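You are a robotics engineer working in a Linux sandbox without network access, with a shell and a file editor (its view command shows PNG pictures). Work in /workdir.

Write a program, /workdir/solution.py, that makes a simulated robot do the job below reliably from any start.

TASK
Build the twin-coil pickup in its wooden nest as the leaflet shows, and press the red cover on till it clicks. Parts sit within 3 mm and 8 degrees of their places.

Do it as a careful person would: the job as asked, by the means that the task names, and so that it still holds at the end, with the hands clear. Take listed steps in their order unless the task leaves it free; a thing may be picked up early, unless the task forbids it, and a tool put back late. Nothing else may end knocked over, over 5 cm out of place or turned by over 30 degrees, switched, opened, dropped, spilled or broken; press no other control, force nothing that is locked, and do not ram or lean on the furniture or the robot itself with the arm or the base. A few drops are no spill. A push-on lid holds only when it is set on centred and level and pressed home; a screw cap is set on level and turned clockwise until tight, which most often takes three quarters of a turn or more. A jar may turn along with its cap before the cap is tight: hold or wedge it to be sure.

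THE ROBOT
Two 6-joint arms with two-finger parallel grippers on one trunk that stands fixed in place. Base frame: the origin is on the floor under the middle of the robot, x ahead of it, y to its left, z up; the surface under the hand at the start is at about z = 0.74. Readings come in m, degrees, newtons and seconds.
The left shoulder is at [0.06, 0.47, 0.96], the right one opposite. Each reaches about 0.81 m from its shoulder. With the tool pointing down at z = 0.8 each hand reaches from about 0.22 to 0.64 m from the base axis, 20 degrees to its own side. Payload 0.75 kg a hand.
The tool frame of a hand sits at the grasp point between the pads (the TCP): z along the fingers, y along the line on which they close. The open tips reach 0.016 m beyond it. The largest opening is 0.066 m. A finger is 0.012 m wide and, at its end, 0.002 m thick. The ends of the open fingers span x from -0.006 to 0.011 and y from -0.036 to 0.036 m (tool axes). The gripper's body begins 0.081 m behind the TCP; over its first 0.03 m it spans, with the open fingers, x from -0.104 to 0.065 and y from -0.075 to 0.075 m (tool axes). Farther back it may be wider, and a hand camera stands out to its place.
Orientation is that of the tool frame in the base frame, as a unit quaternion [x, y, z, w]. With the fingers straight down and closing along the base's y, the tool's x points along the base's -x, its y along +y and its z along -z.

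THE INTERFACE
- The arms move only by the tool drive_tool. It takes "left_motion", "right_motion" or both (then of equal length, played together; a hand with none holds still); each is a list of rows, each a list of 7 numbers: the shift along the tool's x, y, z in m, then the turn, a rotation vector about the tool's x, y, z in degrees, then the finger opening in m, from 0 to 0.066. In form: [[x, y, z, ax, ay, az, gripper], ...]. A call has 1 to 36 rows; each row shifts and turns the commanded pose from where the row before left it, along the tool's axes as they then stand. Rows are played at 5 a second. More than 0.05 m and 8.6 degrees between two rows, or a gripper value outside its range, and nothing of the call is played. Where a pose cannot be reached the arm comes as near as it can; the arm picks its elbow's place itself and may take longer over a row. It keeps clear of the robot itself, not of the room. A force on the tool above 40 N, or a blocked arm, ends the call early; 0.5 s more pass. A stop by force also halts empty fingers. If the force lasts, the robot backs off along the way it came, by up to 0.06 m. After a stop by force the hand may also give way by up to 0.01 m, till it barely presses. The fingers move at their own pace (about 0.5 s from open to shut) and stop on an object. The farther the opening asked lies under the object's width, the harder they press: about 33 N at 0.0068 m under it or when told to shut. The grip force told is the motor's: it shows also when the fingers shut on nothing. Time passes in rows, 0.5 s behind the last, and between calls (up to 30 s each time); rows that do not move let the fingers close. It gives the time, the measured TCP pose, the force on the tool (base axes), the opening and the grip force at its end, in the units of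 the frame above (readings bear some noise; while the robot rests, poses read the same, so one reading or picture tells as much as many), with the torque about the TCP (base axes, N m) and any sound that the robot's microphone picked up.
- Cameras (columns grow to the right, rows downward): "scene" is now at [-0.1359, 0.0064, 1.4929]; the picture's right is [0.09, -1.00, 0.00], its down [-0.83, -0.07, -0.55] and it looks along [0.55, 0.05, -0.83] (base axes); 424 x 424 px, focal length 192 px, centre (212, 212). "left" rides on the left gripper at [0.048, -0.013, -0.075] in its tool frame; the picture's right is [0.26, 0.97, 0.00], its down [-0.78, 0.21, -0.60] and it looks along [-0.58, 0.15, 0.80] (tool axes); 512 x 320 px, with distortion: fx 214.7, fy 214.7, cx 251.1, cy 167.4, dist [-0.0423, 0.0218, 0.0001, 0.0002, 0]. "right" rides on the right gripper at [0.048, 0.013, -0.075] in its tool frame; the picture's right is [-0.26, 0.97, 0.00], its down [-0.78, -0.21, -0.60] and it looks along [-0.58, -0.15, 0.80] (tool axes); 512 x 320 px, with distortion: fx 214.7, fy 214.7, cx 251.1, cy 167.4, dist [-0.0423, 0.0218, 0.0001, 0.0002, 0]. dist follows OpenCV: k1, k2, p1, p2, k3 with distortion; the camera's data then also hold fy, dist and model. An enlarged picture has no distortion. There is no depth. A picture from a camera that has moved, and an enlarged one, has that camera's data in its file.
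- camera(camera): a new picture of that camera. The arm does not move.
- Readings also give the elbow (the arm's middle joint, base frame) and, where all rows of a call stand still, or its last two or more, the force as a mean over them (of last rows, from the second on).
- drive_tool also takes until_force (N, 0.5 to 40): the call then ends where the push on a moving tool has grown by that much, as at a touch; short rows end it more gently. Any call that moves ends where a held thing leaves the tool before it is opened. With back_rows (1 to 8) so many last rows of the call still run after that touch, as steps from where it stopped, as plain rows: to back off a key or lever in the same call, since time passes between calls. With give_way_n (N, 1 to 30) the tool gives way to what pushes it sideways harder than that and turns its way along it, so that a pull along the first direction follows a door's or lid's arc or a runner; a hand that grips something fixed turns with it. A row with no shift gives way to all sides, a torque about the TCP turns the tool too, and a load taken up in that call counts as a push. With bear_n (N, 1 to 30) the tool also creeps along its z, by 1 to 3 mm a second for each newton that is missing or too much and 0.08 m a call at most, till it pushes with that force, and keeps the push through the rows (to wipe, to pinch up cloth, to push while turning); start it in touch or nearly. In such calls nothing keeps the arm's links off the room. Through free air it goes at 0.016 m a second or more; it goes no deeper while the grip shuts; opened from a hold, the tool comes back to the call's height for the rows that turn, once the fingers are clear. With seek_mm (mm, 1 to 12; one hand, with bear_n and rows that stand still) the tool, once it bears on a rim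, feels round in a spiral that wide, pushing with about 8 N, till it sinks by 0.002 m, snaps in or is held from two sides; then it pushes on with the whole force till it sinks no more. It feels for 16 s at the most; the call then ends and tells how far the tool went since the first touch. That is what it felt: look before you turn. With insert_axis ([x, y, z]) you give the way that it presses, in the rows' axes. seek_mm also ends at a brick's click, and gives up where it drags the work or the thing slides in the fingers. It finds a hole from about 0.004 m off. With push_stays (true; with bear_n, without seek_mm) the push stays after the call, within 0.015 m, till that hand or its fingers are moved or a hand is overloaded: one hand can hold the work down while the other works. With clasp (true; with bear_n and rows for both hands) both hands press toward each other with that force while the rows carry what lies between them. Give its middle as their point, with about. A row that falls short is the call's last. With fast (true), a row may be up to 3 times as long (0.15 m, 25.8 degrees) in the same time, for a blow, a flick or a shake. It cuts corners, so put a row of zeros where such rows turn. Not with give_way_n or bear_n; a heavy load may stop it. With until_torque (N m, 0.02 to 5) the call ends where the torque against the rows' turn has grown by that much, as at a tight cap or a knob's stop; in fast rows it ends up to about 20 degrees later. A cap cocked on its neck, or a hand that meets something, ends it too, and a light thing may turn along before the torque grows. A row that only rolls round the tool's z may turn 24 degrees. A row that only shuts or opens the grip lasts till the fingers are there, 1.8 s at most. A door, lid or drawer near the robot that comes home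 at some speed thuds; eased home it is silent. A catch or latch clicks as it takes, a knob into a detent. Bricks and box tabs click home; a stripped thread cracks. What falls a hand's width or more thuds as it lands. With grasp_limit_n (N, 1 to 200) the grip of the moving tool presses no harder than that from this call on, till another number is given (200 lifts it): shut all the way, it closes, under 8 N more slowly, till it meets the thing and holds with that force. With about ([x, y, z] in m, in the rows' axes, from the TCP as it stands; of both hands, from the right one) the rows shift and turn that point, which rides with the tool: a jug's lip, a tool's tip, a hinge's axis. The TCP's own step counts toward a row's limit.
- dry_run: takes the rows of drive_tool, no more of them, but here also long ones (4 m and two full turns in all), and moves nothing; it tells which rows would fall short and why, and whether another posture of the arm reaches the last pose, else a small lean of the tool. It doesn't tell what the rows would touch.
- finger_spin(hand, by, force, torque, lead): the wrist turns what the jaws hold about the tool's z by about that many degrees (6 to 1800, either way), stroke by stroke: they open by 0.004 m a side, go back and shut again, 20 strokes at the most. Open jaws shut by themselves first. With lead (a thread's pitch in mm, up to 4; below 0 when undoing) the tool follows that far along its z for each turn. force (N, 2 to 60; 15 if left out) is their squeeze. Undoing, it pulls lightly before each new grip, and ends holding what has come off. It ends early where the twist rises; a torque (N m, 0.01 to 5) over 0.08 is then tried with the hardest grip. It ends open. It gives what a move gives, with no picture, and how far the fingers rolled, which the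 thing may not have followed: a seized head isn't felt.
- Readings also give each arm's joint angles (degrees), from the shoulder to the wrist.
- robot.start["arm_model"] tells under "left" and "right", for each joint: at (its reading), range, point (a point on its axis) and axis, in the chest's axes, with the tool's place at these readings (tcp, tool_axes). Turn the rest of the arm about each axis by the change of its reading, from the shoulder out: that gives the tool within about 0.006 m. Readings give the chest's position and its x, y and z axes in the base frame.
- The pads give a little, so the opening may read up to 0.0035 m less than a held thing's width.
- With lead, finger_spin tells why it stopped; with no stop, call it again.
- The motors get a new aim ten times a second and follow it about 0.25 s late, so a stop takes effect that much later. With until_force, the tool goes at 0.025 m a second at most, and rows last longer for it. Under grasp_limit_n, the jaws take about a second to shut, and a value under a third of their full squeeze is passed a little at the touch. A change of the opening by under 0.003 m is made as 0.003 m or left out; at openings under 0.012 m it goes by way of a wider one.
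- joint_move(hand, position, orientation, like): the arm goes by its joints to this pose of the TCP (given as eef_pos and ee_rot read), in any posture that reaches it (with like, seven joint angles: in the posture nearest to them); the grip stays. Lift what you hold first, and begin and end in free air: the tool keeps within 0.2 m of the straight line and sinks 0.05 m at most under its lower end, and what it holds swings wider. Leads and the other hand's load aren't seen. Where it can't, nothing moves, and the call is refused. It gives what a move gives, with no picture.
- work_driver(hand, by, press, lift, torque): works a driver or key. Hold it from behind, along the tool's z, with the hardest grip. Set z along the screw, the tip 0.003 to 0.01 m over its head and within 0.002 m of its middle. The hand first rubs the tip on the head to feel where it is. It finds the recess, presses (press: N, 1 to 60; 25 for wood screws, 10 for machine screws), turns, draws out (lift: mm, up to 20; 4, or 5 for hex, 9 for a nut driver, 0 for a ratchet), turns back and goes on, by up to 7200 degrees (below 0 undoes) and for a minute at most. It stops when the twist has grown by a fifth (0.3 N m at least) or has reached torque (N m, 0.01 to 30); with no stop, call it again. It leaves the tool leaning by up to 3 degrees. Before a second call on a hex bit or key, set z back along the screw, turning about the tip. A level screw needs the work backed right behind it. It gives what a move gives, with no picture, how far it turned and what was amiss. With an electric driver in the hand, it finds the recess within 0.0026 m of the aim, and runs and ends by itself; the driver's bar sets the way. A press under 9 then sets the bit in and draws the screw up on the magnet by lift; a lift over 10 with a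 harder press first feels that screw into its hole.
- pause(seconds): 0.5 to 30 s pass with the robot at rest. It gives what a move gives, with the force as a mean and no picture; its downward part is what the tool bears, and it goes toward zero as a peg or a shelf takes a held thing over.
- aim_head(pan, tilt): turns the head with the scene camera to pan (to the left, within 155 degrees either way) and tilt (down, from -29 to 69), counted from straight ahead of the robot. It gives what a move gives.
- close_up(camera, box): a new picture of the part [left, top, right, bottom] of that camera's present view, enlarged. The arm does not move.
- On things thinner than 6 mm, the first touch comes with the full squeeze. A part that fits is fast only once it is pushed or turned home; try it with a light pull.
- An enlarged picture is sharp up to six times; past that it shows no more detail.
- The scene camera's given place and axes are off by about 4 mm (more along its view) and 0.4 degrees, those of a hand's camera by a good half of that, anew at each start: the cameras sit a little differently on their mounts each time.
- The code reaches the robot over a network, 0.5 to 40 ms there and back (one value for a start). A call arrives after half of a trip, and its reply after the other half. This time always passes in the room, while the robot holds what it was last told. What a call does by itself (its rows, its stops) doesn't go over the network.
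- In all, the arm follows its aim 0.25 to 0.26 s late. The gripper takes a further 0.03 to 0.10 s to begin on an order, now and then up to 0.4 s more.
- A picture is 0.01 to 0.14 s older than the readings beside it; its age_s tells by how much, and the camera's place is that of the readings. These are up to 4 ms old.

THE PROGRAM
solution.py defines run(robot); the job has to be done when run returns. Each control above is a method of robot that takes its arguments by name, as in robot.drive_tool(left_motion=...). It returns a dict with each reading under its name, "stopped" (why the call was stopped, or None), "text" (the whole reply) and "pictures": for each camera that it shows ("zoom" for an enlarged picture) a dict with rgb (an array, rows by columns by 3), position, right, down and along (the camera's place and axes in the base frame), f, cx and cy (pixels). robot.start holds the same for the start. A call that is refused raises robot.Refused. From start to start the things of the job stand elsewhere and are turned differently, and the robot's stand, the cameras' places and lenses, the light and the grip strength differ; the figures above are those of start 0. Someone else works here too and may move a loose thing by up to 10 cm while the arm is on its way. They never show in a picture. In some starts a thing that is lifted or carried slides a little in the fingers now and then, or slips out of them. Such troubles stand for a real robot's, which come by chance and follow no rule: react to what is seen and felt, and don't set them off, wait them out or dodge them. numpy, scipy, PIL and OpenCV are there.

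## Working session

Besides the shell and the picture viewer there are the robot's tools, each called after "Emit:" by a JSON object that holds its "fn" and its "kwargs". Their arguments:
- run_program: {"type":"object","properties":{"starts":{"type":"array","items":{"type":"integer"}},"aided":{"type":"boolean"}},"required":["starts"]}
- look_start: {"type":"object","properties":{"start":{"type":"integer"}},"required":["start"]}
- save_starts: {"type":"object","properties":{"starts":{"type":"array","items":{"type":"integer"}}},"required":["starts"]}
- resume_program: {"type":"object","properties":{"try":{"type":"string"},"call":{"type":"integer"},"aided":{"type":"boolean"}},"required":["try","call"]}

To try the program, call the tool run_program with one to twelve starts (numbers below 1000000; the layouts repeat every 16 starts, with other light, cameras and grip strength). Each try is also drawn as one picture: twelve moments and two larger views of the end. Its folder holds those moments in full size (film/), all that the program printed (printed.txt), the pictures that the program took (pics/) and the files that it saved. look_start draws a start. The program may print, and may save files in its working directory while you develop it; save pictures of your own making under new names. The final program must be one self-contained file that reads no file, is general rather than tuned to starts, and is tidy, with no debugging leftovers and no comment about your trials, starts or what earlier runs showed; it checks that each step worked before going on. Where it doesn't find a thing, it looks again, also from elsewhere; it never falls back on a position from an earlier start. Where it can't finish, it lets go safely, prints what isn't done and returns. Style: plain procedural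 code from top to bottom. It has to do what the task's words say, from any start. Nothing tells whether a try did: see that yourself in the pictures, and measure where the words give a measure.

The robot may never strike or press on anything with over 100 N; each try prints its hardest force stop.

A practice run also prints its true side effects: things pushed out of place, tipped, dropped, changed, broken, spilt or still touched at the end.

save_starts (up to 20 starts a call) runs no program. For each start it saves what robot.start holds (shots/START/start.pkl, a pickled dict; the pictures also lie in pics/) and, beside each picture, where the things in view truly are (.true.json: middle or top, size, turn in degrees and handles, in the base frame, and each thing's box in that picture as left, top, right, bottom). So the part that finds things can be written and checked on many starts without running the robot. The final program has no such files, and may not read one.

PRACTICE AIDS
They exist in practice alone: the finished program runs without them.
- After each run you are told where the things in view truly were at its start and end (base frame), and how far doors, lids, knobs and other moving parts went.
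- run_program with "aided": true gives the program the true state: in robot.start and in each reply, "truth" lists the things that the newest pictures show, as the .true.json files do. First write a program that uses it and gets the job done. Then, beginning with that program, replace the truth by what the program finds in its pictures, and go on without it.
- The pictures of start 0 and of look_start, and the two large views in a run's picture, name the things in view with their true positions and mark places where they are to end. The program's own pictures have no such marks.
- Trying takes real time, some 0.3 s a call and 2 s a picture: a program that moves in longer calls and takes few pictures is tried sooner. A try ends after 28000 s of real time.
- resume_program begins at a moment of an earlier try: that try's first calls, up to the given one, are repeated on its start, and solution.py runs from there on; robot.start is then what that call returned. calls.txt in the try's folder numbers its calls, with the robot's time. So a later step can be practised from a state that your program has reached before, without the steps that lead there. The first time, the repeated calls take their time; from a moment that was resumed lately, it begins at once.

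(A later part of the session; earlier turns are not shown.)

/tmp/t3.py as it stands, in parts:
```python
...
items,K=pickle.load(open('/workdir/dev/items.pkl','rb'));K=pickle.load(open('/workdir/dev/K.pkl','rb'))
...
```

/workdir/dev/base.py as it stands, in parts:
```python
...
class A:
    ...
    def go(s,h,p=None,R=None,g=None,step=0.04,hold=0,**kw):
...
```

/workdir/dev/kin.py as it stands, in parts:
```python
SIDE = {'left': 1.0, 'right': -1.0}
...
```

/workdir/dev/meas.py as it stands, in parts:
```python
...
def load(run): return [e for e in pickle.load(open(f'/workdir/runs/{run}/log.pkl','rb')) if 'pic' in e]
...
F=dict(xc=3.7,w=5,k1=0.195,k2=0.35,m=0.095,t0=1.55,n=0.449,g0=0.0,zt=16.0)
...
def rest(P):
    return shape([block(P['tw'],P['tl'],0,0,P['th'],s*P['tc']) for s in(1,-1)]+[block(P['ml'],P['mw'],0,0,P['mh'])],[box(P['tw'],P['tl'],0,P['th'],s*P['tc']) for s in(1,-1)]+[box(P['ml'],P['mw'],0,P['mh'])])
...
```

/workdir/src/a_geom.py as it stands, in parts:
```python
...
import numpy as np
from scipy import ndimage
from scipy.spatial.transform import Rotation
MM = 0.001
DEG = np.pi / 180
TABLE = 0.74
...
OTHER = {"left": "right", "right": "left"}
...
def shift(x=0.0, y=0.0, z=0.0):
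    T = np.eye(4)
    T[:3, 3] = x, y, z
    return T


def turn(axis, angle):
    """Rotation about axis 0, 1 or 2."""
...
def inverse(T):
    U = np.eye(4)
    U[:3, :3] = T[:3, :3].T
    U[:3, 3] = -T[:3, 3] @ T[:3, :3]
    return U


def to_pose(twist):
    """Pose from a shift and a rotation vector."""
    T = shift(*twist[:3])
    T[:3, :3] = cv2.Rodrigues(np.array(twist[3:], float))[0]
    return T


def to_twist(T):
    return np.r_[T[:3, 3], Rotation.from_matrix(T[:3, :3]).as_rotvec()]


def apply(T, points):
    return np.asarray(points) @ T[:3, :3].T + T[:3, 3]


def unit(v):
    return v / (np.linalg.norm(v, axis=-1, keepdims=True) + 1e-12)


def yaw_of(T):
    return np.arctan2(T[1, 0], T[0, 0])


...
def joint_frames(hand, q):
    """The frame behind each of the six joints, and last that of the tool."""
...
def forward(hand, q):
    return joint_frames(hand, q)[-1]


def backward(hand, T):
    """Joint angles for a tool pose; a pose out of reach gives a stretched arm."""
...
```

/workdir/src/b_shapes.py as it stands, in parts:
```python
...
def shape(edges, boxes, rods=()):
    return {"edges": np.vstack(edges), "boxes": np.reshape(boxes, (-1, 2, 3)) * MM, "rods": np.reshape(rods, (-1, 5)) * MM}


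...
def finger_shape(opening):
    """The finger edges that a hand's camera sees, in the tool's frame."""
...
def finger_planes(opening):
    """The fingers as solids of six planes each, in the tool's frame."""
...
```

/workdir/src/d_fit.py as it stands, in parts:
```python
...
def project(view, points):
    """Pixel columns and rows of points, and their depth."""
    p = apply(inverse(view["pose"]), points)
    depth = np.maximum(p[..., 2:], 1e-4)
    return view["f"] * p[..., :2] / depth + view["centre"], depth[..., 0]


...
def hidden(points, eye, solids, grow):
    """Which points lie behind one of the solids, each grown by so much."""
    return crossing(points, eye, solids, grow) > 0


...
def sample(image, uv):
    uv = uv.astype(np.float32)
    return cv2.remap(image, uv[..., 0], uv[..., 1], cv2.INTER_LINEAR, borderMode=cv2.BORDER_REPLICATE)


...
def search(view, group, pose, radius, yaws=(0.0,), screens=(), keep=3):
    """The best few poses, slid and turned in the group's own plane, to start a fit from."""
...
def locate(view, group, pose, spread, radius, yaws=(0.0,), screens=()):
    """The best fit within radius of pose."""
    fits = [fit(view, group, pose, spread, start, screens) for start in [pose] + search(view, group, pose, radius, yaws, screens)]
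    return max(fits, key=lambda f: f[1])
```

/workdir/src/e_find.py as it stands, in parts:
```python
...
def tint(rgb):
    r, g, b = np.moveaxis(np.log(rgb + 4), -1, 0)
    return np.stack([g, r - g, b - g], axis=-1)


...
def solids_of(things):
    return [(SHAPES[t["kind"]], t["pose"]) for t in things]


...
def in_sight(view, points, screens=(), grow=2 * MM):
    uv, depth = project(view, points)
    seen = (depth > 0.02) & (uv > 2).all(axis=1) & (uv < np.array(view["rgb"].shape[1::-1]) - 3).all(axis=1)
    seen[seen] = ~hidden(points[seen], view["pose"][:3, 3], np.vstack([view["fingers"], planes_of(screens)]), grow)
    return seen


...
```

View /tmp/m.png

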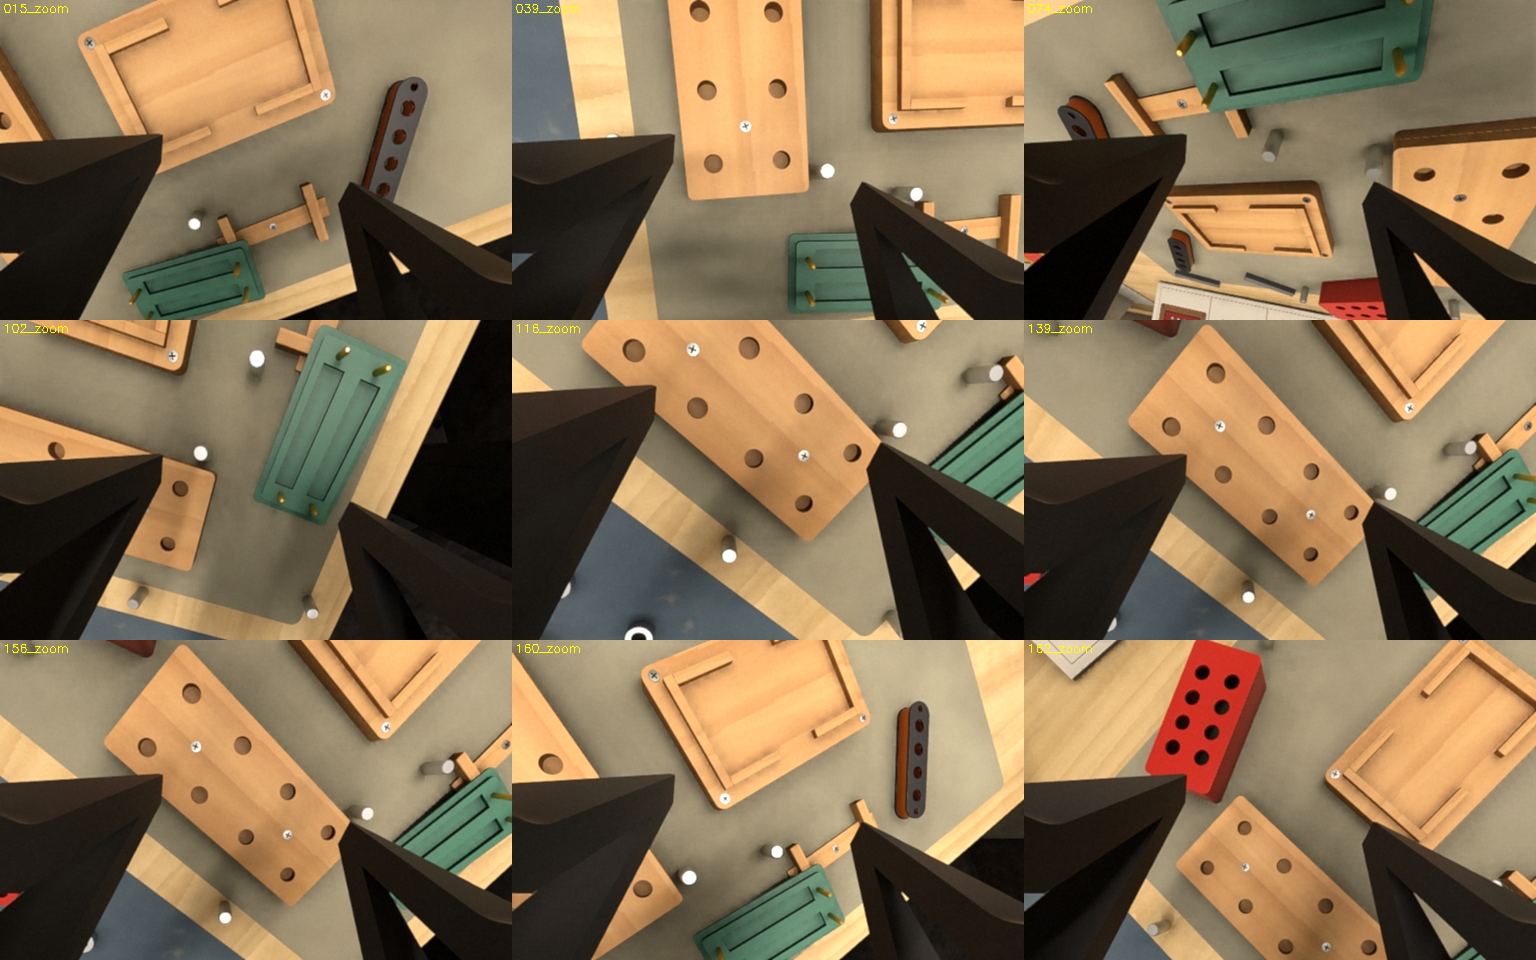

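```bash
cd /workdir && cat > src/c_move.py <<'EOF'

# ---------------------------------------------------------------- moving an arm
# An arm is a dict. Its "errors" say how it differs from its readings: six numbers for its stand,
# six for its joints and six for its camera's mount. Friction makes each joint trail its command;
# "lag" holds by how much, for either way of turning.

LOWEST = np.array([-170, -100, 28, -170, 12, -171]) * DEG
HIGHEST = np.array([170, 68, 170, 170, 122, 171]) * DEG
TIP = np.array([3.7, 0, 16]) * MM


def new_arm(robot, hand):
    arm = {"robot": robot, "hand": hand, "opening": OPEN, "held": None, "errors": np.zeros(18), "sightings": [],
           "lag": np.array([[-0.25, -1.8, -0.8, -0.15, -0.2, -0.1], [0.25, 0.7, 0.3, -0.1, -0.1, -0.1]]) * DEG}
    take_reading(arm, robot.start)
    arm["command"] = forward(hand, arm["joints"])
    arm["mount"] = inverse(arm["command"]) @ camera_pose(robot.start["pictures"][hand])
    return arm


def camera_pose(picture):
    T = shift(*picture["position"])
    T[:3, :3] = Rotation.from_matrix(np.c_[picture["right"], picture["down"], picture["along"]]).as_matrix()
    return T


def take_reading(arm, reply):
    hand = arm["hand"]
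    T = shift(*reply[hand + "_eef_pos"])
    T[:3, :3] = Rotation.from_quat(reply[hand + "_ee_rot"]).as_matrix()
    arm.update(reply=reply, joints=backward(hand, T), width=reply[hand + "_width"])


def tool_pose(arm, joints=None):
    """Where the tool truly is at these readings."""
    joints = arm["joints"] if joints is None else joints
    return to_pose(arm["errors"][:6]) @ forward(arm["hand"], joints + arm["errors"][6:12])


def joints_for(arm, pose):
    return backward(arm["hand"], inverse(to_pose(arm["errors"][:6])) @ pose) - arm["errors"][6:12]


def room(joints):
    """How far the joint that is nearest to its limit can still go."""
    return min(np.min(joints - LOWEST), np.min(HIGHEST - joints))


def drive(arm, commands, **options):
    """Plays a list of commanded joint angles. Tells whether all of it ran."""
    rows = []
    for q in commands:
        goal = forward(arm["hand"], q)
        whole = to_twist(inverse(arm["command"]) @ goal)
        for left in range(1 + int(max(np.linalg.norm(whole[:3]) / 0.048, np.linalg.norm(whole[3:]) / (8.3 * DEG))), 0, -1):
            step = to_twist(inverse(arm["command"]) @ goal) / left
            row = np.r_[np.round(step[:3], 4), np.round(step[3:] / DEG, 1)]
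            arm["command"] = arm["command"] @ to_pose(row * [1, 1, 1, DEG, DEG, DEG])
            rows.append(row.tolist() + [round(float(np.clip(arm["opening"], 0, OPEN)), 4)])
    for k in range(0, len(rows), 36):
        take_reading(arm, arm["robot"].drive_tool(**{arm["hand"] + "_motion": rows[k:k + 36]}, **options))
        if arm["reply"]["stopped"]:
            arm["command"] = forward(arm["hand"], arm["joints"])
            return False
    return True


def follow(arm, path, rest=0):
    """Takes the joints along a path, each led by its lag, and learns the lag from where they end."""
    way, before, commands = np.zeros(6), arm["joints"], []
    for q in path:
        way = np.where(np.abs(q - before) > 0.01 * DEG, np.sign(q - before), way)
        lag = arm["lag"].mean(axis=0) + way * np.diff(arm["lag"], axis=0)[0] / 2
        commands.append(q + lag)
        before = q
    if not drive(arm, commands + commands[-1:] * rest):
        return False
    concerned = np.array([way < 0, way > 0]) | (np.arange(6) > 2)
    arm["lag"] += 0.5 * concerned * np.clip(path[-1] - arm["joints"], -0.6 * DEG, 0.6 * DEG)
    return True


def straight(arm, start, end, stride=0.02):
    """Joint angles along a straight line of the tool."""
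    step = to_twist(inverse(start) @ end)
    count = 1 + int(max(np.linalg.norm(step[:3]) / stride, np.linalg.norm(step[3:]) / (6 * DEG)))
    return [joints_for(arm, start @ to_pose(step * (k + 1) / count)) for k in range(count)]


def miss(arm, goal, point):
    """The shift and turn, in the room's axes, that would take a point of the tool to its goal."""
    T = tool_pose(arm)
    return np.r_[apply(goal, point) - apply(T, point), to_twist(goal @ inverse(T))[3:]]


def nudge(arm, goal, point):
    """One small step to the goal. The heavy joints stick, so the wrist takes over where they would hardly turn."""
    frames = joint_frames(arm["hand"], arm["joints"] + arm["errors"][6:12])
    axes = [F[:3, 1] if j in (1, 2, 4) else -SIDE[arm["hand"]] * F[:3, 2] for j, F in enumerate(frames[:6])]
    J = np.array([np.r_[np.cross(a, apply(frames[-1], point) - F[:3, 3]), a] for a, F in zip(axes, frames)]).T
    weight = 1 / np.array([0.1 * MM, 0.1 * MM, 0.3 * MM, DEG, DEG, 0.2 * DEG])
    wanted = miss(arm, goal, point)
    used = np.abs(np.linalg.solve(J, wanted)) >= np.array([0.3, 0.08, 0.8, 0, 0, 0]) * DEG
    step = np.linalg.lstsq(weight[:, None] * J * used, weight * wanted, rcond=None)[0]
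    return follow(arm, [arm["joints"] + step])


def lower(arm, goal, point, patience=2):
    """Feels its way straight down to the goal. Returns how far above it the tool came to rest."""
    lag, stalls = arm["lag"].copy(), 0
    above = -miss(arm, goal, point)[2]
    while above > 0.7 * MM and stalls < patience:
        step = above / np.ceil(above / max(3 * MM, above / 3))
        if not nudge(arm, shift(z=above - step) @ goal, point):
            break
        before, above = above, -miss(arm, goal, point)[2]
        stalls = stalls + 1 if before - above < 0.3 * step else 0
    arm["lag"] = lag
    return -miss(arm, goal, point)[2]


def rise(arm, height):
    here = tool_pose(arm)
    return follow(arm, straight(arm, here, shift(z=height) @ here, 0.01))


def set_fingers(arm, opening, **options):
    arm["opening"] = opening
    return drive(arm, [backward(arm["hand"], arm["command"])], **options)

EOF
sed -n 1,40p /tmp/t3.py | cut -c1-220; grep -n "def readpose" -A4 dev/meas.py /tmp/t*.py | head; python3 - <<'EOF'
import pickle
r=pickle.load(open('/workdir/shots/3/start.pkl','rb'))
print(r.keys()); print({k:(v if k!='rgb' else v.shape) for k,v in r['pictures']['left'].items()})
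EOF
```

```text
exec(open('/workdir/dev/meas.py').read())
items,K=pickle.load(open('/workdir/dev/items.pkl','rb'));K=pickle.load(open('/workdir/dev/K.pkl','rb'))
K.update(nl=140,nw=90,nh=13.5,sx=63,sy=39,rx=155,ry=0,rw=72,rl=160,rh=14.5,ty=117,tx=0,tc=34,tw=8,tl=48,th=9.5,ml=92,mw=16,mh=2.5)
N=shift(0.48,-0.055,0.7405)@turn(2,np.pi/2)
G=kit(K)
for I in items:
    T,s,inf=fit(I['view'],G,I['pose'],[.1]*6,reach=2)
    I['read']=I['view']['pose'];I['share']=s;I['info']=inf
    I['view']['pose']=N@inverse(T)@I['read'];I['pose']=N;I['view']['fingers']=I['view']['fingers']@T@inverse(N)
pickle.dump((items,K),open('/workdir/dev/items2.pkl','wb'))
dev/meas.py:8:def readpose(r,h):
dev/meas.py-9-    T=shift(*r[h+'_eef_pos']);T[:3,:3]=Rotation.from_quat(r[h+'_ee_rot']).as_matrix();return T
dev/meas.py-10-def draw(view,group,pose,im=None,col=(0,255,255),screens=(),s=2):
dev/meas.py-11-    if im is None: im=cv2.resize(view['rgb'][:,:,::-1],None,fx=s,fy=s,interpolation=cv2.INTER_CUBIC)
dev/meas.py-12-    e=visible_edges(view,group,pose,screens)
dict_keys(['stopped', 'text', 'time', 'left_eef_pos', 'left_ee_rot', 'left_force', 'left_wrist_torque', 'left_width', 'left_grip_force', 'left_joint angles', 'left_elbow', 'right_eef_pos', 'right_ee_rot', 'right_force', 'right_wrist_torque', 'right_width', 'right_grip_force', 'right_joint angles', 'right_elbow', 'chest position', 'chest axes', 'head pan, tilt', 'pictures', 'arm_model'])
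{'position': array([0.3257, 0.1763, 1.0618]), 'right': array([-0.2548,  0.9669,  0.0105]), 'down': array([0.783 , 0.2   , 0.5891]), 'along': array([ 0.5675,  0.1583, -0.808 ]), 'f': 214.7, 'cx': 251.1, 'cy': 167.4, 'fy': 214.7, 'dist': array([-0.0423,  0.0218,  0.0001,  0.0002,  0.    ]), 'model': 'radial', 'age_s': 0.025, 'rgb': (320, 512, 3)}
```

```bash
cd /workdir && grep -l "lay.pkl','wb'" /tmp/t*.py | xargs cat | cut -c1-240; sed -n '/def run/,$p' runs/005_start0/solution.py; cat runs/005_start0/pics/004_zoom.json
```

```text
exec(open('/workdir/dev/off.py').read())
G=[(SHAPES[k],a) for k,a in FIXTURES.items()]
out={}
for s in range(16):
    t=time.time()
    v=mkview(loadpic(ldir(s)+'/pics/004_zoom'))
    fits=[]
    for y in (-.1,0,.1):
      for x in (.42,.52):
        N0=shift(x,y,TABLE)@turn(2,np.pi/2)
        for st in search(v,G,N0,0.055,keep=1):
            fits.append(fit(v,G,st,[.01,.01,1e-4,1e-4,1e-4,.03]))
    N,sh,_=max(fits,key=lambda f:f[1])
    N1=shift(*(np.round((N[:2,3]-[.48,-.055])/.05)*.05+[.48,-.055]),TABLE)@turn(2,np.pi/2)
    print(s,N[:2,3]*1e3,round(yaw_of(N)/DEG,1),round(sh,2),N1[:2,3]*1e3,round(time.time()-t,1))
    V=[]
    T,sh,_=fit(v,G,N,[.01,.01,.005,.007,.007,.03])
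    for k in (5,6):
        w=mkview(loadpic(ldir(s)+f'/pics/00{k}_zoom'));w['pose']=N1@inverse(T)@w['pose'];V.append(w)
    out[s]=(N1,V,ltruth(s))
pickle.dump(out,open('/workdir/dev/lay.pkl','wb'))
def run(robot):
    rows=[[0,0.035,-0.005,0,0,0,0.066]]*10
    r=robot.drive_tool(left_motion=rows,right_motion=[[0,-0.035,-0.005,0,0,0,0.066]]*10)
    r=robot.aim_head(pan=2,tilt=51)
    r=robot.camera(camera='scene')
    p=r['pictures']['scene']
    T=[]
    def px(P):
        d=np.array(P)-p['position']
        return p['cx']+p['f']*d@p['right']/(d@p['along']),p['cy']+p['f']*d@p['down']/(d@p['along'])
    for P,h in [((0.46,0.03,0.74),76),((0.44,0.17,0.74),40),((0.44,-0.14,0.74),40)]:
        u,v=px(P)
        r=robot.close_up(camera='scene',box=[int(u-h),int(v-h),int(u+h),int(v+h)])
        T.append(r.get('truth'))
    json.dump(T,open('truth.json','w'))
{"position": [-0.1302, 0.0029, 1.4999], "right": [0.0366, -0.9993, 0.0], "down": [-0.7762, -0.0284, -0.6299], "along": [0.6295, 0.023, -0.7767], "f": 534.9, "cx": 217.6, "cy": 203.6, "age_s": 0.045}
```

View /workdir/runs/013_start0/film.png

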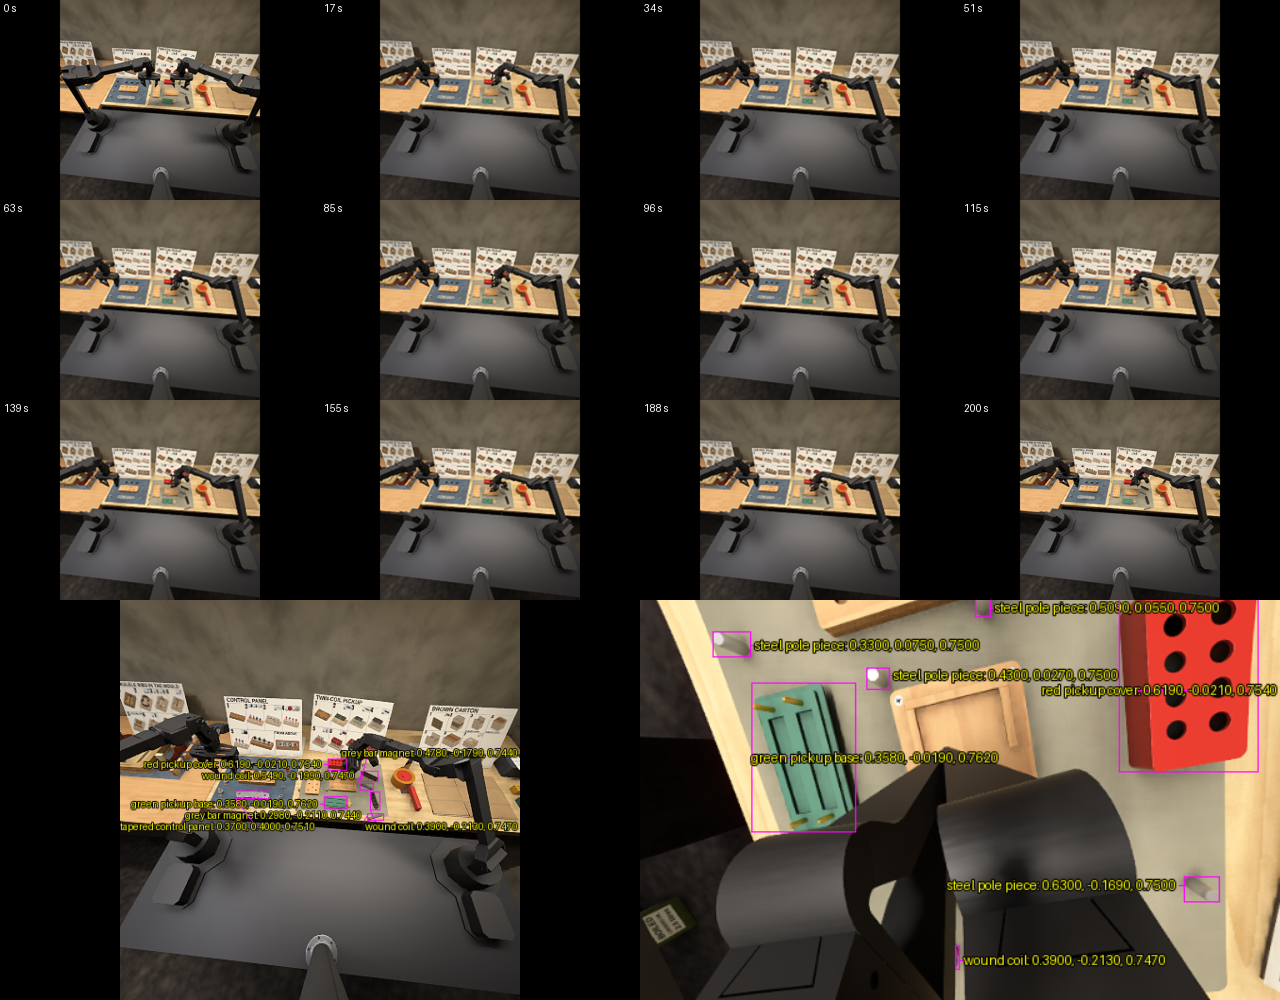

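```bash
cd /workdir && cat > src/f_look.py <<'EOF'

# ---------------------------------------------------------------- keeping the hand clear
# The job is a dict with the robot, its arms, the nest's pose, the loose things and those that are built in.

MAP_CORNER, MAP_SHAPE = np.array([-0.42, -0.34]), (620, 900)


def fixed_solids(job):
    return [(SHAPES[kind], job["nest"] @ at) for kind, at in FIXTURES.items()] + solids_of(job["built"])


def all_solids(job, but=None):
    return fixed_solids(job) + solids_of([t for t in job["things"] if t is not but])


def box_corners(form):
    return np.array([np.stack(np.meshgrid(*corners.T), axis=-1).reshape(-1, 3) for corners in form["boxes"]])


def height_map(job, but=None):
    """How high things stand, for each mm round the nest. Beside and behind the mat, room is left for the neighbours."""
    heights = np.zeros(MAP_SHAPE, np.float32)
    boxes = [box for form, at in all_solids(job, but) for box in apply(inverse(job["nest"]) @ at, box_corners(form))]
    for box in sorted(boxes, key=lambda b: b[:, 2].max()):
        outline_cells = np.round((box[:, :2] - MAP_CORNER) / MM).astype(np.int32)
        cv2.fillConvexPoly(heights, cv2.convexHull(outline_cells), float(box[:, 2].max()))
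    x, y = np.arange(MAP_SHAPE[1]) * MM + MAP_CORNER[0], np.arange(MAP_SHAPE[0])[:, None] * MM + MAP_CORNER[1]
    beside = 0.06 * ((x < -0.255) & (y < 0.03)) + 0.04 * ((x < -0.3) & (y >= 0.03)) + 0.035 * (x > 0.345)
    return np.maximum(heights, np.maximum(beside, 2.5 * (-0.225 - y))).astype(np.float32)


def widen(heights, margin):
    size = 2 * round(margin / MM) + 1
    return cv2.dilate(heights, cv2.getStructuringElement(cv2.MORPH_ELLIPSE if size < 12 else cv2.MORPH_RECT, (size, size)))


def overlap(job, heights, points):
    """How far the lowest of the points lies under the map."""
    local = apply(inverse(job["nest"]), points)
    cells = np.clip(np.round((local[:, :2] - MAP_CORNER) / MM).astype(int), 0, [MAP_SHAPE[1] - 1, MAP_SHAPE[0] - 1])
    return np.max(heights[cells[:, 1], cells[:, 0]] - local[:, 2])


def lattice(*axes):
    return np.stack(np.meshgrid(*axes), axis=-1).reshape(-1, len(axes))


def hand_points(*openings):
    """Points on the fingers, their rail, the camera and its bracket."""
    points = [lattice([-30, 30], np.linspace(-75, 75, 11), [-81]), lattice([42, 66], [-35, 0, 35], [-72, -97]),
              lattice([-104, -80], [-21, 21], [-105, -140])]
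    for opening in openings:
        for z in (16, 14, 12, 9, 6, 2, -3, -9, -16, -24, -34):
            out = opening / 2 / MM + 8.75 - 0.45 * z
            points.append(lattice(np.linspace(0.35 * z - 6.9, 12.2 - 0.22 * z, 5), [-out, out], [z]))
        points.append(lattice([-25, 0, 30], [-opening / 2 / MM - 26, opening / 2 / MM + 26], [-42]))
    return np.vstack(points) * MM


def part_points(kind):
    length, width, height = SIZES[kind]
    return lattice(np.linspace(-length, length, 9) / 2, np.linspace(-width, width, 5) / 2, [0, height]) * MM


def travel(job, arm, goal, margin=0.012):
    """Goes to a pose by way of a height that clears everything. Tells whether it got there."""
    body = hand_points(arm["width"], arm["opening"])
    if arm["held"]:
        body = np.vstack([body, apply(arm["held"]["pose"], part_points(arm["held"]["kind"]))])
    heights = np.maximum(widen(height_map(job), 0.02), 0.028)
    start, end = arm["joints"], joints_for(arm, goal)
    count = 2 + int(np.linalg.norm((end - start) * [3, 3, 2, 1, 1.3, 1]) / (7 * DEG))
    poses = [tool_pose(arm, q) for q in np.linspace(start, end, count)]
    lifts = ndimage.maximum_filter1d([max(0, overlap(job, heights, apply(T, body)) + margin) for T in poses], 3, output=float)
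    raised = [shift(z=lift) @ T for lift, T in zip(lifts, poses)]
    across = [joints_for(arm, T) for T in raised[:1] + raised + raised[-1:]]
    return follow(arm, straight(arm, poses[0], raised[0], 0.015) + across + straight(arm, raised[-1], goal, 0.01), rest=1)


def park(arm):
    """Takes the hand up and aside, out of the scene camera's view."""
    home = backward(arm["hand"], shift(0.3, 0.47 * SIDE[arm["hand"]], 1.0) @ turn(1, np.pi))
    if np.abs(arm["joints"] - home)[:3].max() > 10 * DEG:
        here = tool_pose(arm)
        path = straight(arm, here, shift(z=max(0, TABLE + 0.13 - here[2, 3])) @ here)
        home[5] = np.clip(path[-1][5], -2, 2)
        follow(arm, path + list(np.linspace(path[-1], home, 14)))


def call_up(job, hand):
    """Gives one arm the table to itself."""
    park(job["arms"][OTHER[hand]])
    return job["arms"][hand]


# ---------------------------------------------------------------- taking pictures

OPPONENT = np.array([[0.33, 0.34, 0.33], [1, -1, 0], [-0.5, -0.5, 1]], np.float32)
WIDE = [64, 0, 448, 240]


def make_view(picture, pose):
    rgb = picture["rgb"].astype(np.float32)
    return {"rgb": rgb, "colour": cv2.GaussianBlur(rgb @ OPPONENT.T, (0, 0), 0.6), "f": picture["f"], "maps": {},
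            "centre": np.array([picture["cx"], picture["cy"]]) - 0.5, "pose": pose, "fingers": np.zeros((0, 6, 4))}


def box_around(picture, pose, points):
    """The part of a camera's full picture that shows these points."""
    size = np.array(picture["rgb"].shape[1::-1])
    uv = project({"pose": pose, "f": picture["f"], "centre": [picture["cx"], picture["cy"]]}, points)[0]
    low, high = np.clip(uv.min(axis=0), 0, size), np.clip(uv.max(axis=0), 0, size)
    half = size / 2 * max(np.max((high - low) / size), 1 / 6)
    centre = np.clip((low + high) / 2, half, size - half)
    return [int(round(v)) for v in np.r_[centre - half, centre + half]]


def scene_view(job, points):
    box = box_around(job["scene"], job["scene pose"], points)
    return make_view(job["robot"].close_up(camera="scene", box=box)["pictures"]["zoom"], job["scene pose"])


def eye_of(arm):
    """The camera's true pose in the tool's frame."""
    return to_pose(arm["errors"][12:]) @ arm["mount"]


def anchor(arm, view):
    """Puts a hand's view where the arm's errors say it was taken from."""
    view["tool"] = tool_pose(arm, view["joints"])
    view["pose"] = view["tool"] @ eye_of(arm)
    view["fingers"] = finger_planes(view["width"]) @ inverse(view["tool"])
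    return view


def hand_view(arm, points=None):
    robot, hand = arm["robot"], arm["hand"]
    box = WIDE if points is None else box_around(robot.start["pictures"][hand], tool_pose(arm) @ eye_of(arm), points)
    picture = robot.close_up(camera=hand, box=box)["pictures"]["zoom"]
    arm["joints"] = backward(hand, camera_pose(picture) @ inverse(arm["mount"]))
    return anchor(arm, dict(make_view(picture, None), joints=arm["joints"], width=arm["width"]))


def tinted(job, view):
    """Adds the view's colours as counted from the mat's, and the pixels that the fingers leave clear."""
    colours = tint(cv2.GaussianBlur(view["rgb"], (0, 0), 0.8))
    mat = apply(job["nest"], lattice(np.arange(-0.21, 0.21, 0.01), np.arange(-0.16, 0.16, 0.01), [MM]))
    mat = mat[in_sight(view, mat, fixed_solids(job), 0)]
    samples = sample(colours, project(view, mat)[0][None]) if len(mat) > 5 else colours
    view["tint"] = colours - np.median(samples, axis=(0, 1))
    height, width = colours.shape[:2]
    pixels = lattice(np.arange(2, width, 4), np.arange(2, height, 4))
    rays = apply(view["pose"], np.c_[(pixels - view["centre"]) / view["f"], np.ones(len(pixels))])
    covered = hidden(rays, view["pose"][:3, 3], view["fingers"], MM).reshape(height // 4, -1)
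    view["clear"] = cv2.resize(covered.astype(np.uint8), (width, height)) == 0
    return view


def viewpoints(arm, point, away):
    """Poses within reach from which the hand's camera looks steeply at a point."""
    sighted = apply(arm["mount"], away * unit(np.array([0, -0.33, 1])))
    heading = np.arctan2(point[1] - 0.47 * SIDE[arm["hand"]], point[0] - 0.06)
    turns = [turn(2, heading + swing) @ turn(1, np.pi - lean) @ turn(2, spin)
             for swing, lean, spin in lattice([-50, -25, 0, 25, 50], [10, 20, 30, 40], np.arange(15, 360, 30)) * DEG]
    poses = [shift(*(point - apply(R, sighted))) @ R for R in turns]
    return [T for T in poses if room(joints_for(arm, T)) > 4 * DEG and (T @ arm["mount"])[2, 3] > point[2] + 0.87 * away]


# ---------------------------------------------------------------- finding the kit and learning the arms' errors

KIT = [(SHAPES[kind], at) for kind, at in FIXTURES.items()]
ERROR_SIZES = np.repeat([6 * MM, 0.4 * DEG, 1.5 * DEG, 1.5 * DEG, 2 * MM, 0.3 * DEG], 3)


def find_kit(job):
    """Finds the nest with the scene camera, and sets that camera's pose right by it."""
    for pan, tilt in [(0, 51), (15, 47), (-15, 47)]:
        job["robot"].aim_head(pan=pan, tilt=tilt)
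        job["scene"] = job["robot"].camera(camera="scene")["pictures"]["scene"]
        job["scene pose"] = camera_pose(job["scene"])
        side = 0.6 * np.tan(pan * DEG)
        view = scene_view(job, lattice([0.3, 0.6], [side - 0.28, side + 0.34], [TABLE]))
        starts = [search(view, KIT, shift(x, side + y, TABLE) @ turn(2, np.pi / 2), 0.055, (-0.08, 0, 0.08), keep=1)[0]
                  for x in (0.42, 0.52) for y in (-0.1, 0, 0.1)]
        nest, share, _ = max([fit(view, KIT, T, [0.01, 0.01, 1e-4, 1e-4, 1e-4, 0.05]) for T in starts], key=lambda f: f[1])
        if share > 0.45:
            job["nest"] = shift(nest[0, 3], nest[1, 3], TABLE) @ turn(2, yaw_of(nest))
            seen = fit(view, KIT, job["nest"], [0.01, 0.01, 0.005, 0.007, 0.007, 0.03])[0]
            job["scene pose"] = job["nest"] @ inverse(seen) @ job["scene pose"]
            return True
    return False


def sighting(view, pose, information, joints=None):
    """What a fit tells about the camera: the pose seen from it and the weight of that."""
    doubt = np.linalg.inv(information + np.eye(6)) + np.diag(np.repeat([0.12 * MM, 0.05 * DEG], 3) ** 2)
    return {"seen": inverse(pose) @ view["pose"], "weight": np.linalg.cholesky(np.linalg.inv(doubt)).T, "joints": joints}


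def misfits(scaled, arm, nest, sightings):
    """How badly a set of errors explains the sightings of the kit and of the fingers."""
    arm["errors"] = scaled * ERROR_SIZES
    eye, rest = inverse(eye_of(arm)), [scaled]
    for s in sightings:
        target = np.eye(4) if s["joints"] is None else inverse(tool_pose(arm, s["joints"])) @ nest
        rest.append(s["weight"] @ to_twist(s["seen"] @ eye @ target))
    return np.concatenate(rest)


def explain(job, arm, sightings):
    best = least_squares(misfits, arm["errors"] / ERROR_SIZES, args=(arm, job["nest"], sightings),
                         loss="soft_l1", f_scale=2, max_nfev=30)
    arm["errors"] = best.x * ERROR_SIZES


def sight_fingers(view):
    group, bare = [(finger_shape(view["width"]), np.eye(4))], dict(view, fingers=np.zeros((0, 6, 4)))
    spread = ERROR_SIZES[12:]
    fits = [locate(bare, group, view["tool"] @ shift(z=z * MM), spread, 5 * MM) for z in (-2, 0, 2)]
    pose, share, information = fit(bare, group, view["tool"], spread, max(fits, key=lambda f: f[1])[0], reach=2)
    trace("fingers", view, group, pose, share)
    return [sighting(view, pose, information)] if share > 0.6 else []


def sight_kit(job, view, doubt):
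    spread, screens = np.repeat([doubt, 4 * doubt], 3), solids_of(job["things"])
    levels = (-0.5, 0, 0.5) if doubt > 0.02 else (0,)
    starts = [T for z in levels for T in search(view, KIT, job["nest"] @ shift(z=z * doubt), 1.3 * doubt, np.array([-2, 0, 2]) * doubt)]
    fits = [fit(view, KIT, job["nest"], spread, T, screens, 4 + 300 * doubt) for T in [job["nest"]] + starts]
    pose, share, information = fit(view, KIT, job["nest"], 10 * spread, max(fits, key=lambda f: f[1])[0], screens, 3)
    trace("kit", view, KIT, pose, share)
    return [sighting(view, pose, information, view["joints"])] if share > 0.55 else []


def calibrate(job, arm):
    """Looks at the kit and the fingers from postures that differ widely, and works out the arm's errors."""
    spots = apply(job["nest"], [(0.02, 0.01, 0), (0.11, 0, 0), (0.03, 0.08, 0)])
    postures = np.array([joints_for(arm, T) for spot in spots for T in viewpoints(arm, spot, 0.215)])
    chosen = [postures[np.argmax([tool_pose(arm, q)[2, 3] for q in postures])]]
    for _ in range(6):
        gaps = np.linalg.norm((postures[:, None] - chosen) * [4, 2, 2, 2, 2, 0.5], axis=2)
        chosen.append(postures[np.argmax(gaps.min(axis=1))])
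    views = []
    for k, q in enumerate(sorted(chosen, key=lambda q: q[5])):
        arm["opening"] = (0.064, 0.048, 0.032)[k % 3]
        travel(job, arm, tool_pose(arm, q), 0.045)
        views.append(hand_view(arm))
    fingers, kit = [s for view in views for s in sight_fingers(view)], []
    for view in views:
        kit += sight_kit(job, anchor(arm, view), 0.03 / (1 + len(kit)))
        explain(job, arm, fingers + kit)
    kit = [s for view in views for s in sight_kit(job, anchor(arm, view), 0.004)]
    explain(job, arm, fingers + kit)
    log("calibrated", arm["hand"], len(fingers), len(kit), arm["errors"] / ERROR_SIZES, misfits(arm["errors"] / ERROR_SIZES, arm, job["nest"], fingers + kit)[18:].reshape(-1, 6).std(axis=1))
    return len(kit) >= 4 and len(fingers) >= 2

EOF
sed -i 's/^from scipy import ndimage/from scipy import ndimage\nfrom scipy.optimize import least_squares/' src/a_geom.py
sed -i '/view.setdefault("all"/d' src/e_find.py
sed -i 's/, "sightings": \[\],/,/' src/c_move.py
cat > dev/dbg.py <<'EOF'

# ---- debugging aids (development builds only)
import pickle, sys, os, time
np.set_printoptions(precision=2, suppress=True, linewidth=220)
DBG = {"n": 0, "calls": 0, "t": 0, "truth": None}
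def log(*a):
    if "f" not in DBG: DBG["f"] = open("out.txt", "a")
    print(f"[{DBG['calls']} {DBG['t']:.0f}s]", *[round(float(x), 2) if isinstance(x, (float, np.floating)) else x for x in a], file=DBG["f"], flush=True)
def tw(T): return to_twist(T) / np.repeat([MM, DEG], 3)
def trace(tag, view, group, pose, share=0, screens=(), **extra):
    os.makedirs("dbg", exist_ok=True)
    DBG["n"] += 1
    name = f"dbg/{DBG['n']:03d}_{DBG['calls']}_{tag}"
    v = {k: x for k, x in view.items() if k not in ("colour", "maps", "tint", "clear", "rgb")}
    v["png"] = cv2.imencode(".png", view["rgb"].astype(np.uint8))[1]
    names = lambda G: [(next((k for k in SHAPES if SHAPES[k] is f), f), a) for f, a in G]
    pickle.dump(dict(view=v, group=names(group), pose=pose, share=share, screens=names(screens), truth=DBG["truth"], **extra), open(name + ".pkl", "wb"))
class Spy:
    def __init__(s, robot): s.r = robot; s.start = robot.start; s.Refused = robot.Refused
    def __getattr__(s, name):
        def call(**kw):
            r = getattr(s.r, name)(**kw)
            DBG["calls"] += 1
            DBG["t"] = r.get("time", DBG["t"])
            if r.get("truth") and r.get("pictures"): DBG["truth"] = r["truth"]
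            extra = [l for l in r["text"].split("\n") if l.strip() and not l.startswith(("left_", "right_", "chest", "head", "time"))]
            if name not in ("camera", "close_up") and (extra or r["stopped"]): log("REPLY", name, r["stopped"], extra)
            return r
        return call
def checkpoint(job):
    os.makedirs("ck", exist_ok=True)
    j = dict(job, robot=None, arms={h: dict(a, robot=None) for h, a in job["arms"].items()}, start=job["robot"].start)
    pickle.dump(j, open(f"ck/{DBG['calls']}.pkl", "wb")); log("CHECKPOINT")
def restore(robot, path):
    job = pickle.load(open(path, "rb")); robot.start = job.pop("start"); job["robot"] = robot
    for a in job["arms"].values(): a["robot"] = robot
    DBG["calls"] = int(os.path.basename(path)[:-4])
    return job
EOF
cat > build.py <<'EOF'
import glob,sys,re
src=''.join(open(f).read() for f in sorted(glob.glob('/workdir/src/*.py')))
if len(sys.argv)>1 and sys.argv[1]=='final':
    src=''.join(l for l in src.splitlines(True) if not re.match(r'\s*(log|trace|checkpoint)\(',l) and '# DEBUG' not in l)
    src=src.rstrip()+'\n'
else:
    src+=open('/workdir/dev/dbg.py').read()
    for f in sys.argv[1:]: src+=open(f).read()
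open('/workdir/solution.py','w').write(src);compile(src,'s','exec');print(len(src.splitlines()),'lines')
EOF
cat > /tmp/x1.py <<'EOF'
def run(robot):
    robot=Spy(robot)
    job={"robot":robot,"arms":{h:new_arm(robot,h) for h in SIDE},"things":[],"built":[]}
    for a in job["arms"].values(): park(a)
    log(find_kit(job),tw(job["nest"]))
    for h in SIDE:
        arm=call_up(job,h);calibrate(job,arm);log(arm["lag"]/DEG)
        E=[]
        for k in range(5):
            seat=job["nest"]@shift(0.01*k,0.015*k,0.07)
            goal=seat@turn(2,np.pi*(h=="right"))@turn(1,np.pi+25*DEG)@shift(*-TIP)
            goal=seat@turn(2,np.pi*(h=="left"))@turn(1,np.pi-25*DEG)@turn(2,np.pi)@shift(*-TIP)
            up=shift(z=.015)@goal
            log("q",joints_for(arm,goal)/DEG)
            travel(job,arm,shift(z=.03)@up);travel(job,arm,up);log("arrive",miss(arm,up,TIP)/np.repeat([MM,DEG],3))
            nudge(arm,shift(z=-.003)@up,TIP);log("nudge",miss(arm,shift(z=-.003)@up,TIP)/np.repeat([MM,DEG],3))
            v=hand_view(arm);T,s,_=fit(v,KIT,job["nest"],[.003]*3+[.003]*3);log("kit",s,tw(inverse(job["nest"])@T))
            for z in (9,6,3,0):
                g=shift(z=z*MM)@goal;nudge(arm,g,TIP);log(" step",miss(arm,g,TIP)/np.repeat([MM,DEG],3))
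        log(arm["lag"]/DEG)
    checkpoint(job)
EOF
python3 build.py /tmp/x1.py
```

```text
1022 lines
```

Emit:
{"fn": "run_program", "kwargs": {"starts": [3], "aided": true}}

```text
start 3: the program ran to its end; ended at 207 s after 117 calls; force stops 0; side effects: none; picture: runs/014_start3/film.png
truly, at the start (base frame, m): green pickup base middle [0.34, 0.219, 0.752], turned 48.0 degrees; grey bar magnet middle [0.413, 0.125, 0.744], turned -129.0 degrees; wound coil middle [0.35, -0.103, 0.747], turned -132.0 degrees; grey bar magnet middle [0.48, -0.082, 0.744], turned 159.0 degrees; wound coil middle [0.596, -0.107, 0.747], turned 64.0 degrees; steel pole piece middle [0.327, 0.02, 0.75], turned 55.0 degrees; steel pole piece middle [0.397, 0.0, 0.75], turned -157.0 degrees; steel pole piece middle [0.334, 0.123, 0.75], turned -49.0 degrees; steel pole piece middle [0.46, 0.296, 0.75], turned -36.0 degrees; steel pole piece middle [0.308, -0.019, 0.75], turned 18.0 degrees; steel pole piece middle [0.406, 0.037, 0.75], turned 112.0 degrees; steel pole piece middle [0.6, 0.289, 0.75], turned -60.0 degrees; steel pole piece middle [0.424, -0.147, 0.75], turned -45.0 degrees; red pickup cover middle [0.615, 0.078, 0.754], turned 122.0 degrees; silver knurled nut middle [0.375, 0.355, 0.744], turned -90.0 degrees; silver knurled nut middle [0.435, 0.355, 0.744], turned -90.0 degrees
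truly, at the end (base frame, m): green pickup base middle [0.34, 0.219, 0.752], turned 48.0 degrees; grey bar magnet middle [0.413, 0.125, 0.744], turned -129.0 degrees; wound coil middle [0.35, -0.103, 0.747], turned -132.0 degrees; grey bar magnet middle [0.48, -0.082, 0.744], turned 159.0 degrees; wound coil middle [0.596, -0.107, 0.747], turned 64.0 degrees; steel pole piece middle [0.397, 0.0, 0.75], turned -157.0 degrees; steel pole piece middle [0.334, 0.123, 0.75], turned -49.0 degrees; steel pole piece middle [0.46, 0.296, 0.75], turned -36.0 degrees; steel pole piece middle [0.406, 0.037, 0.75], turned 112.0 degrees; steel pole piece middle [0.6, 0.289, 0.75], turned -60.0 degrees; steel pole piece middle [0.424, -0.147, 0.75], turned -45.0 degrees; red pickup cover middle [0.615, 0.078, 0.754], turned 122.0 degrees; tapered control panel middle [0.37, 0.5, 0.751], turned -90.0 degrees; silver knurled nut middle [0.375, 0.355, 0.744], turned -90.0 degrees; silver knurled nut middle [0.435, 0.355, 0.744], turned -90.0 degrees; silver knurled nut middle [0.495, 0.355, 0.744], turned -90.0 degrees
truly, parts that move: brown carton left bottom flap turns from 90 (shut) to 0 (open) degrees: 0 at the start, 0 to 0 on the way, 0 at the end; brown carton front bottom flap turns from 90 (shut) to 0 (open) degrees: 0 at the start, 0 to 0 on the way, 0 at the end
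```

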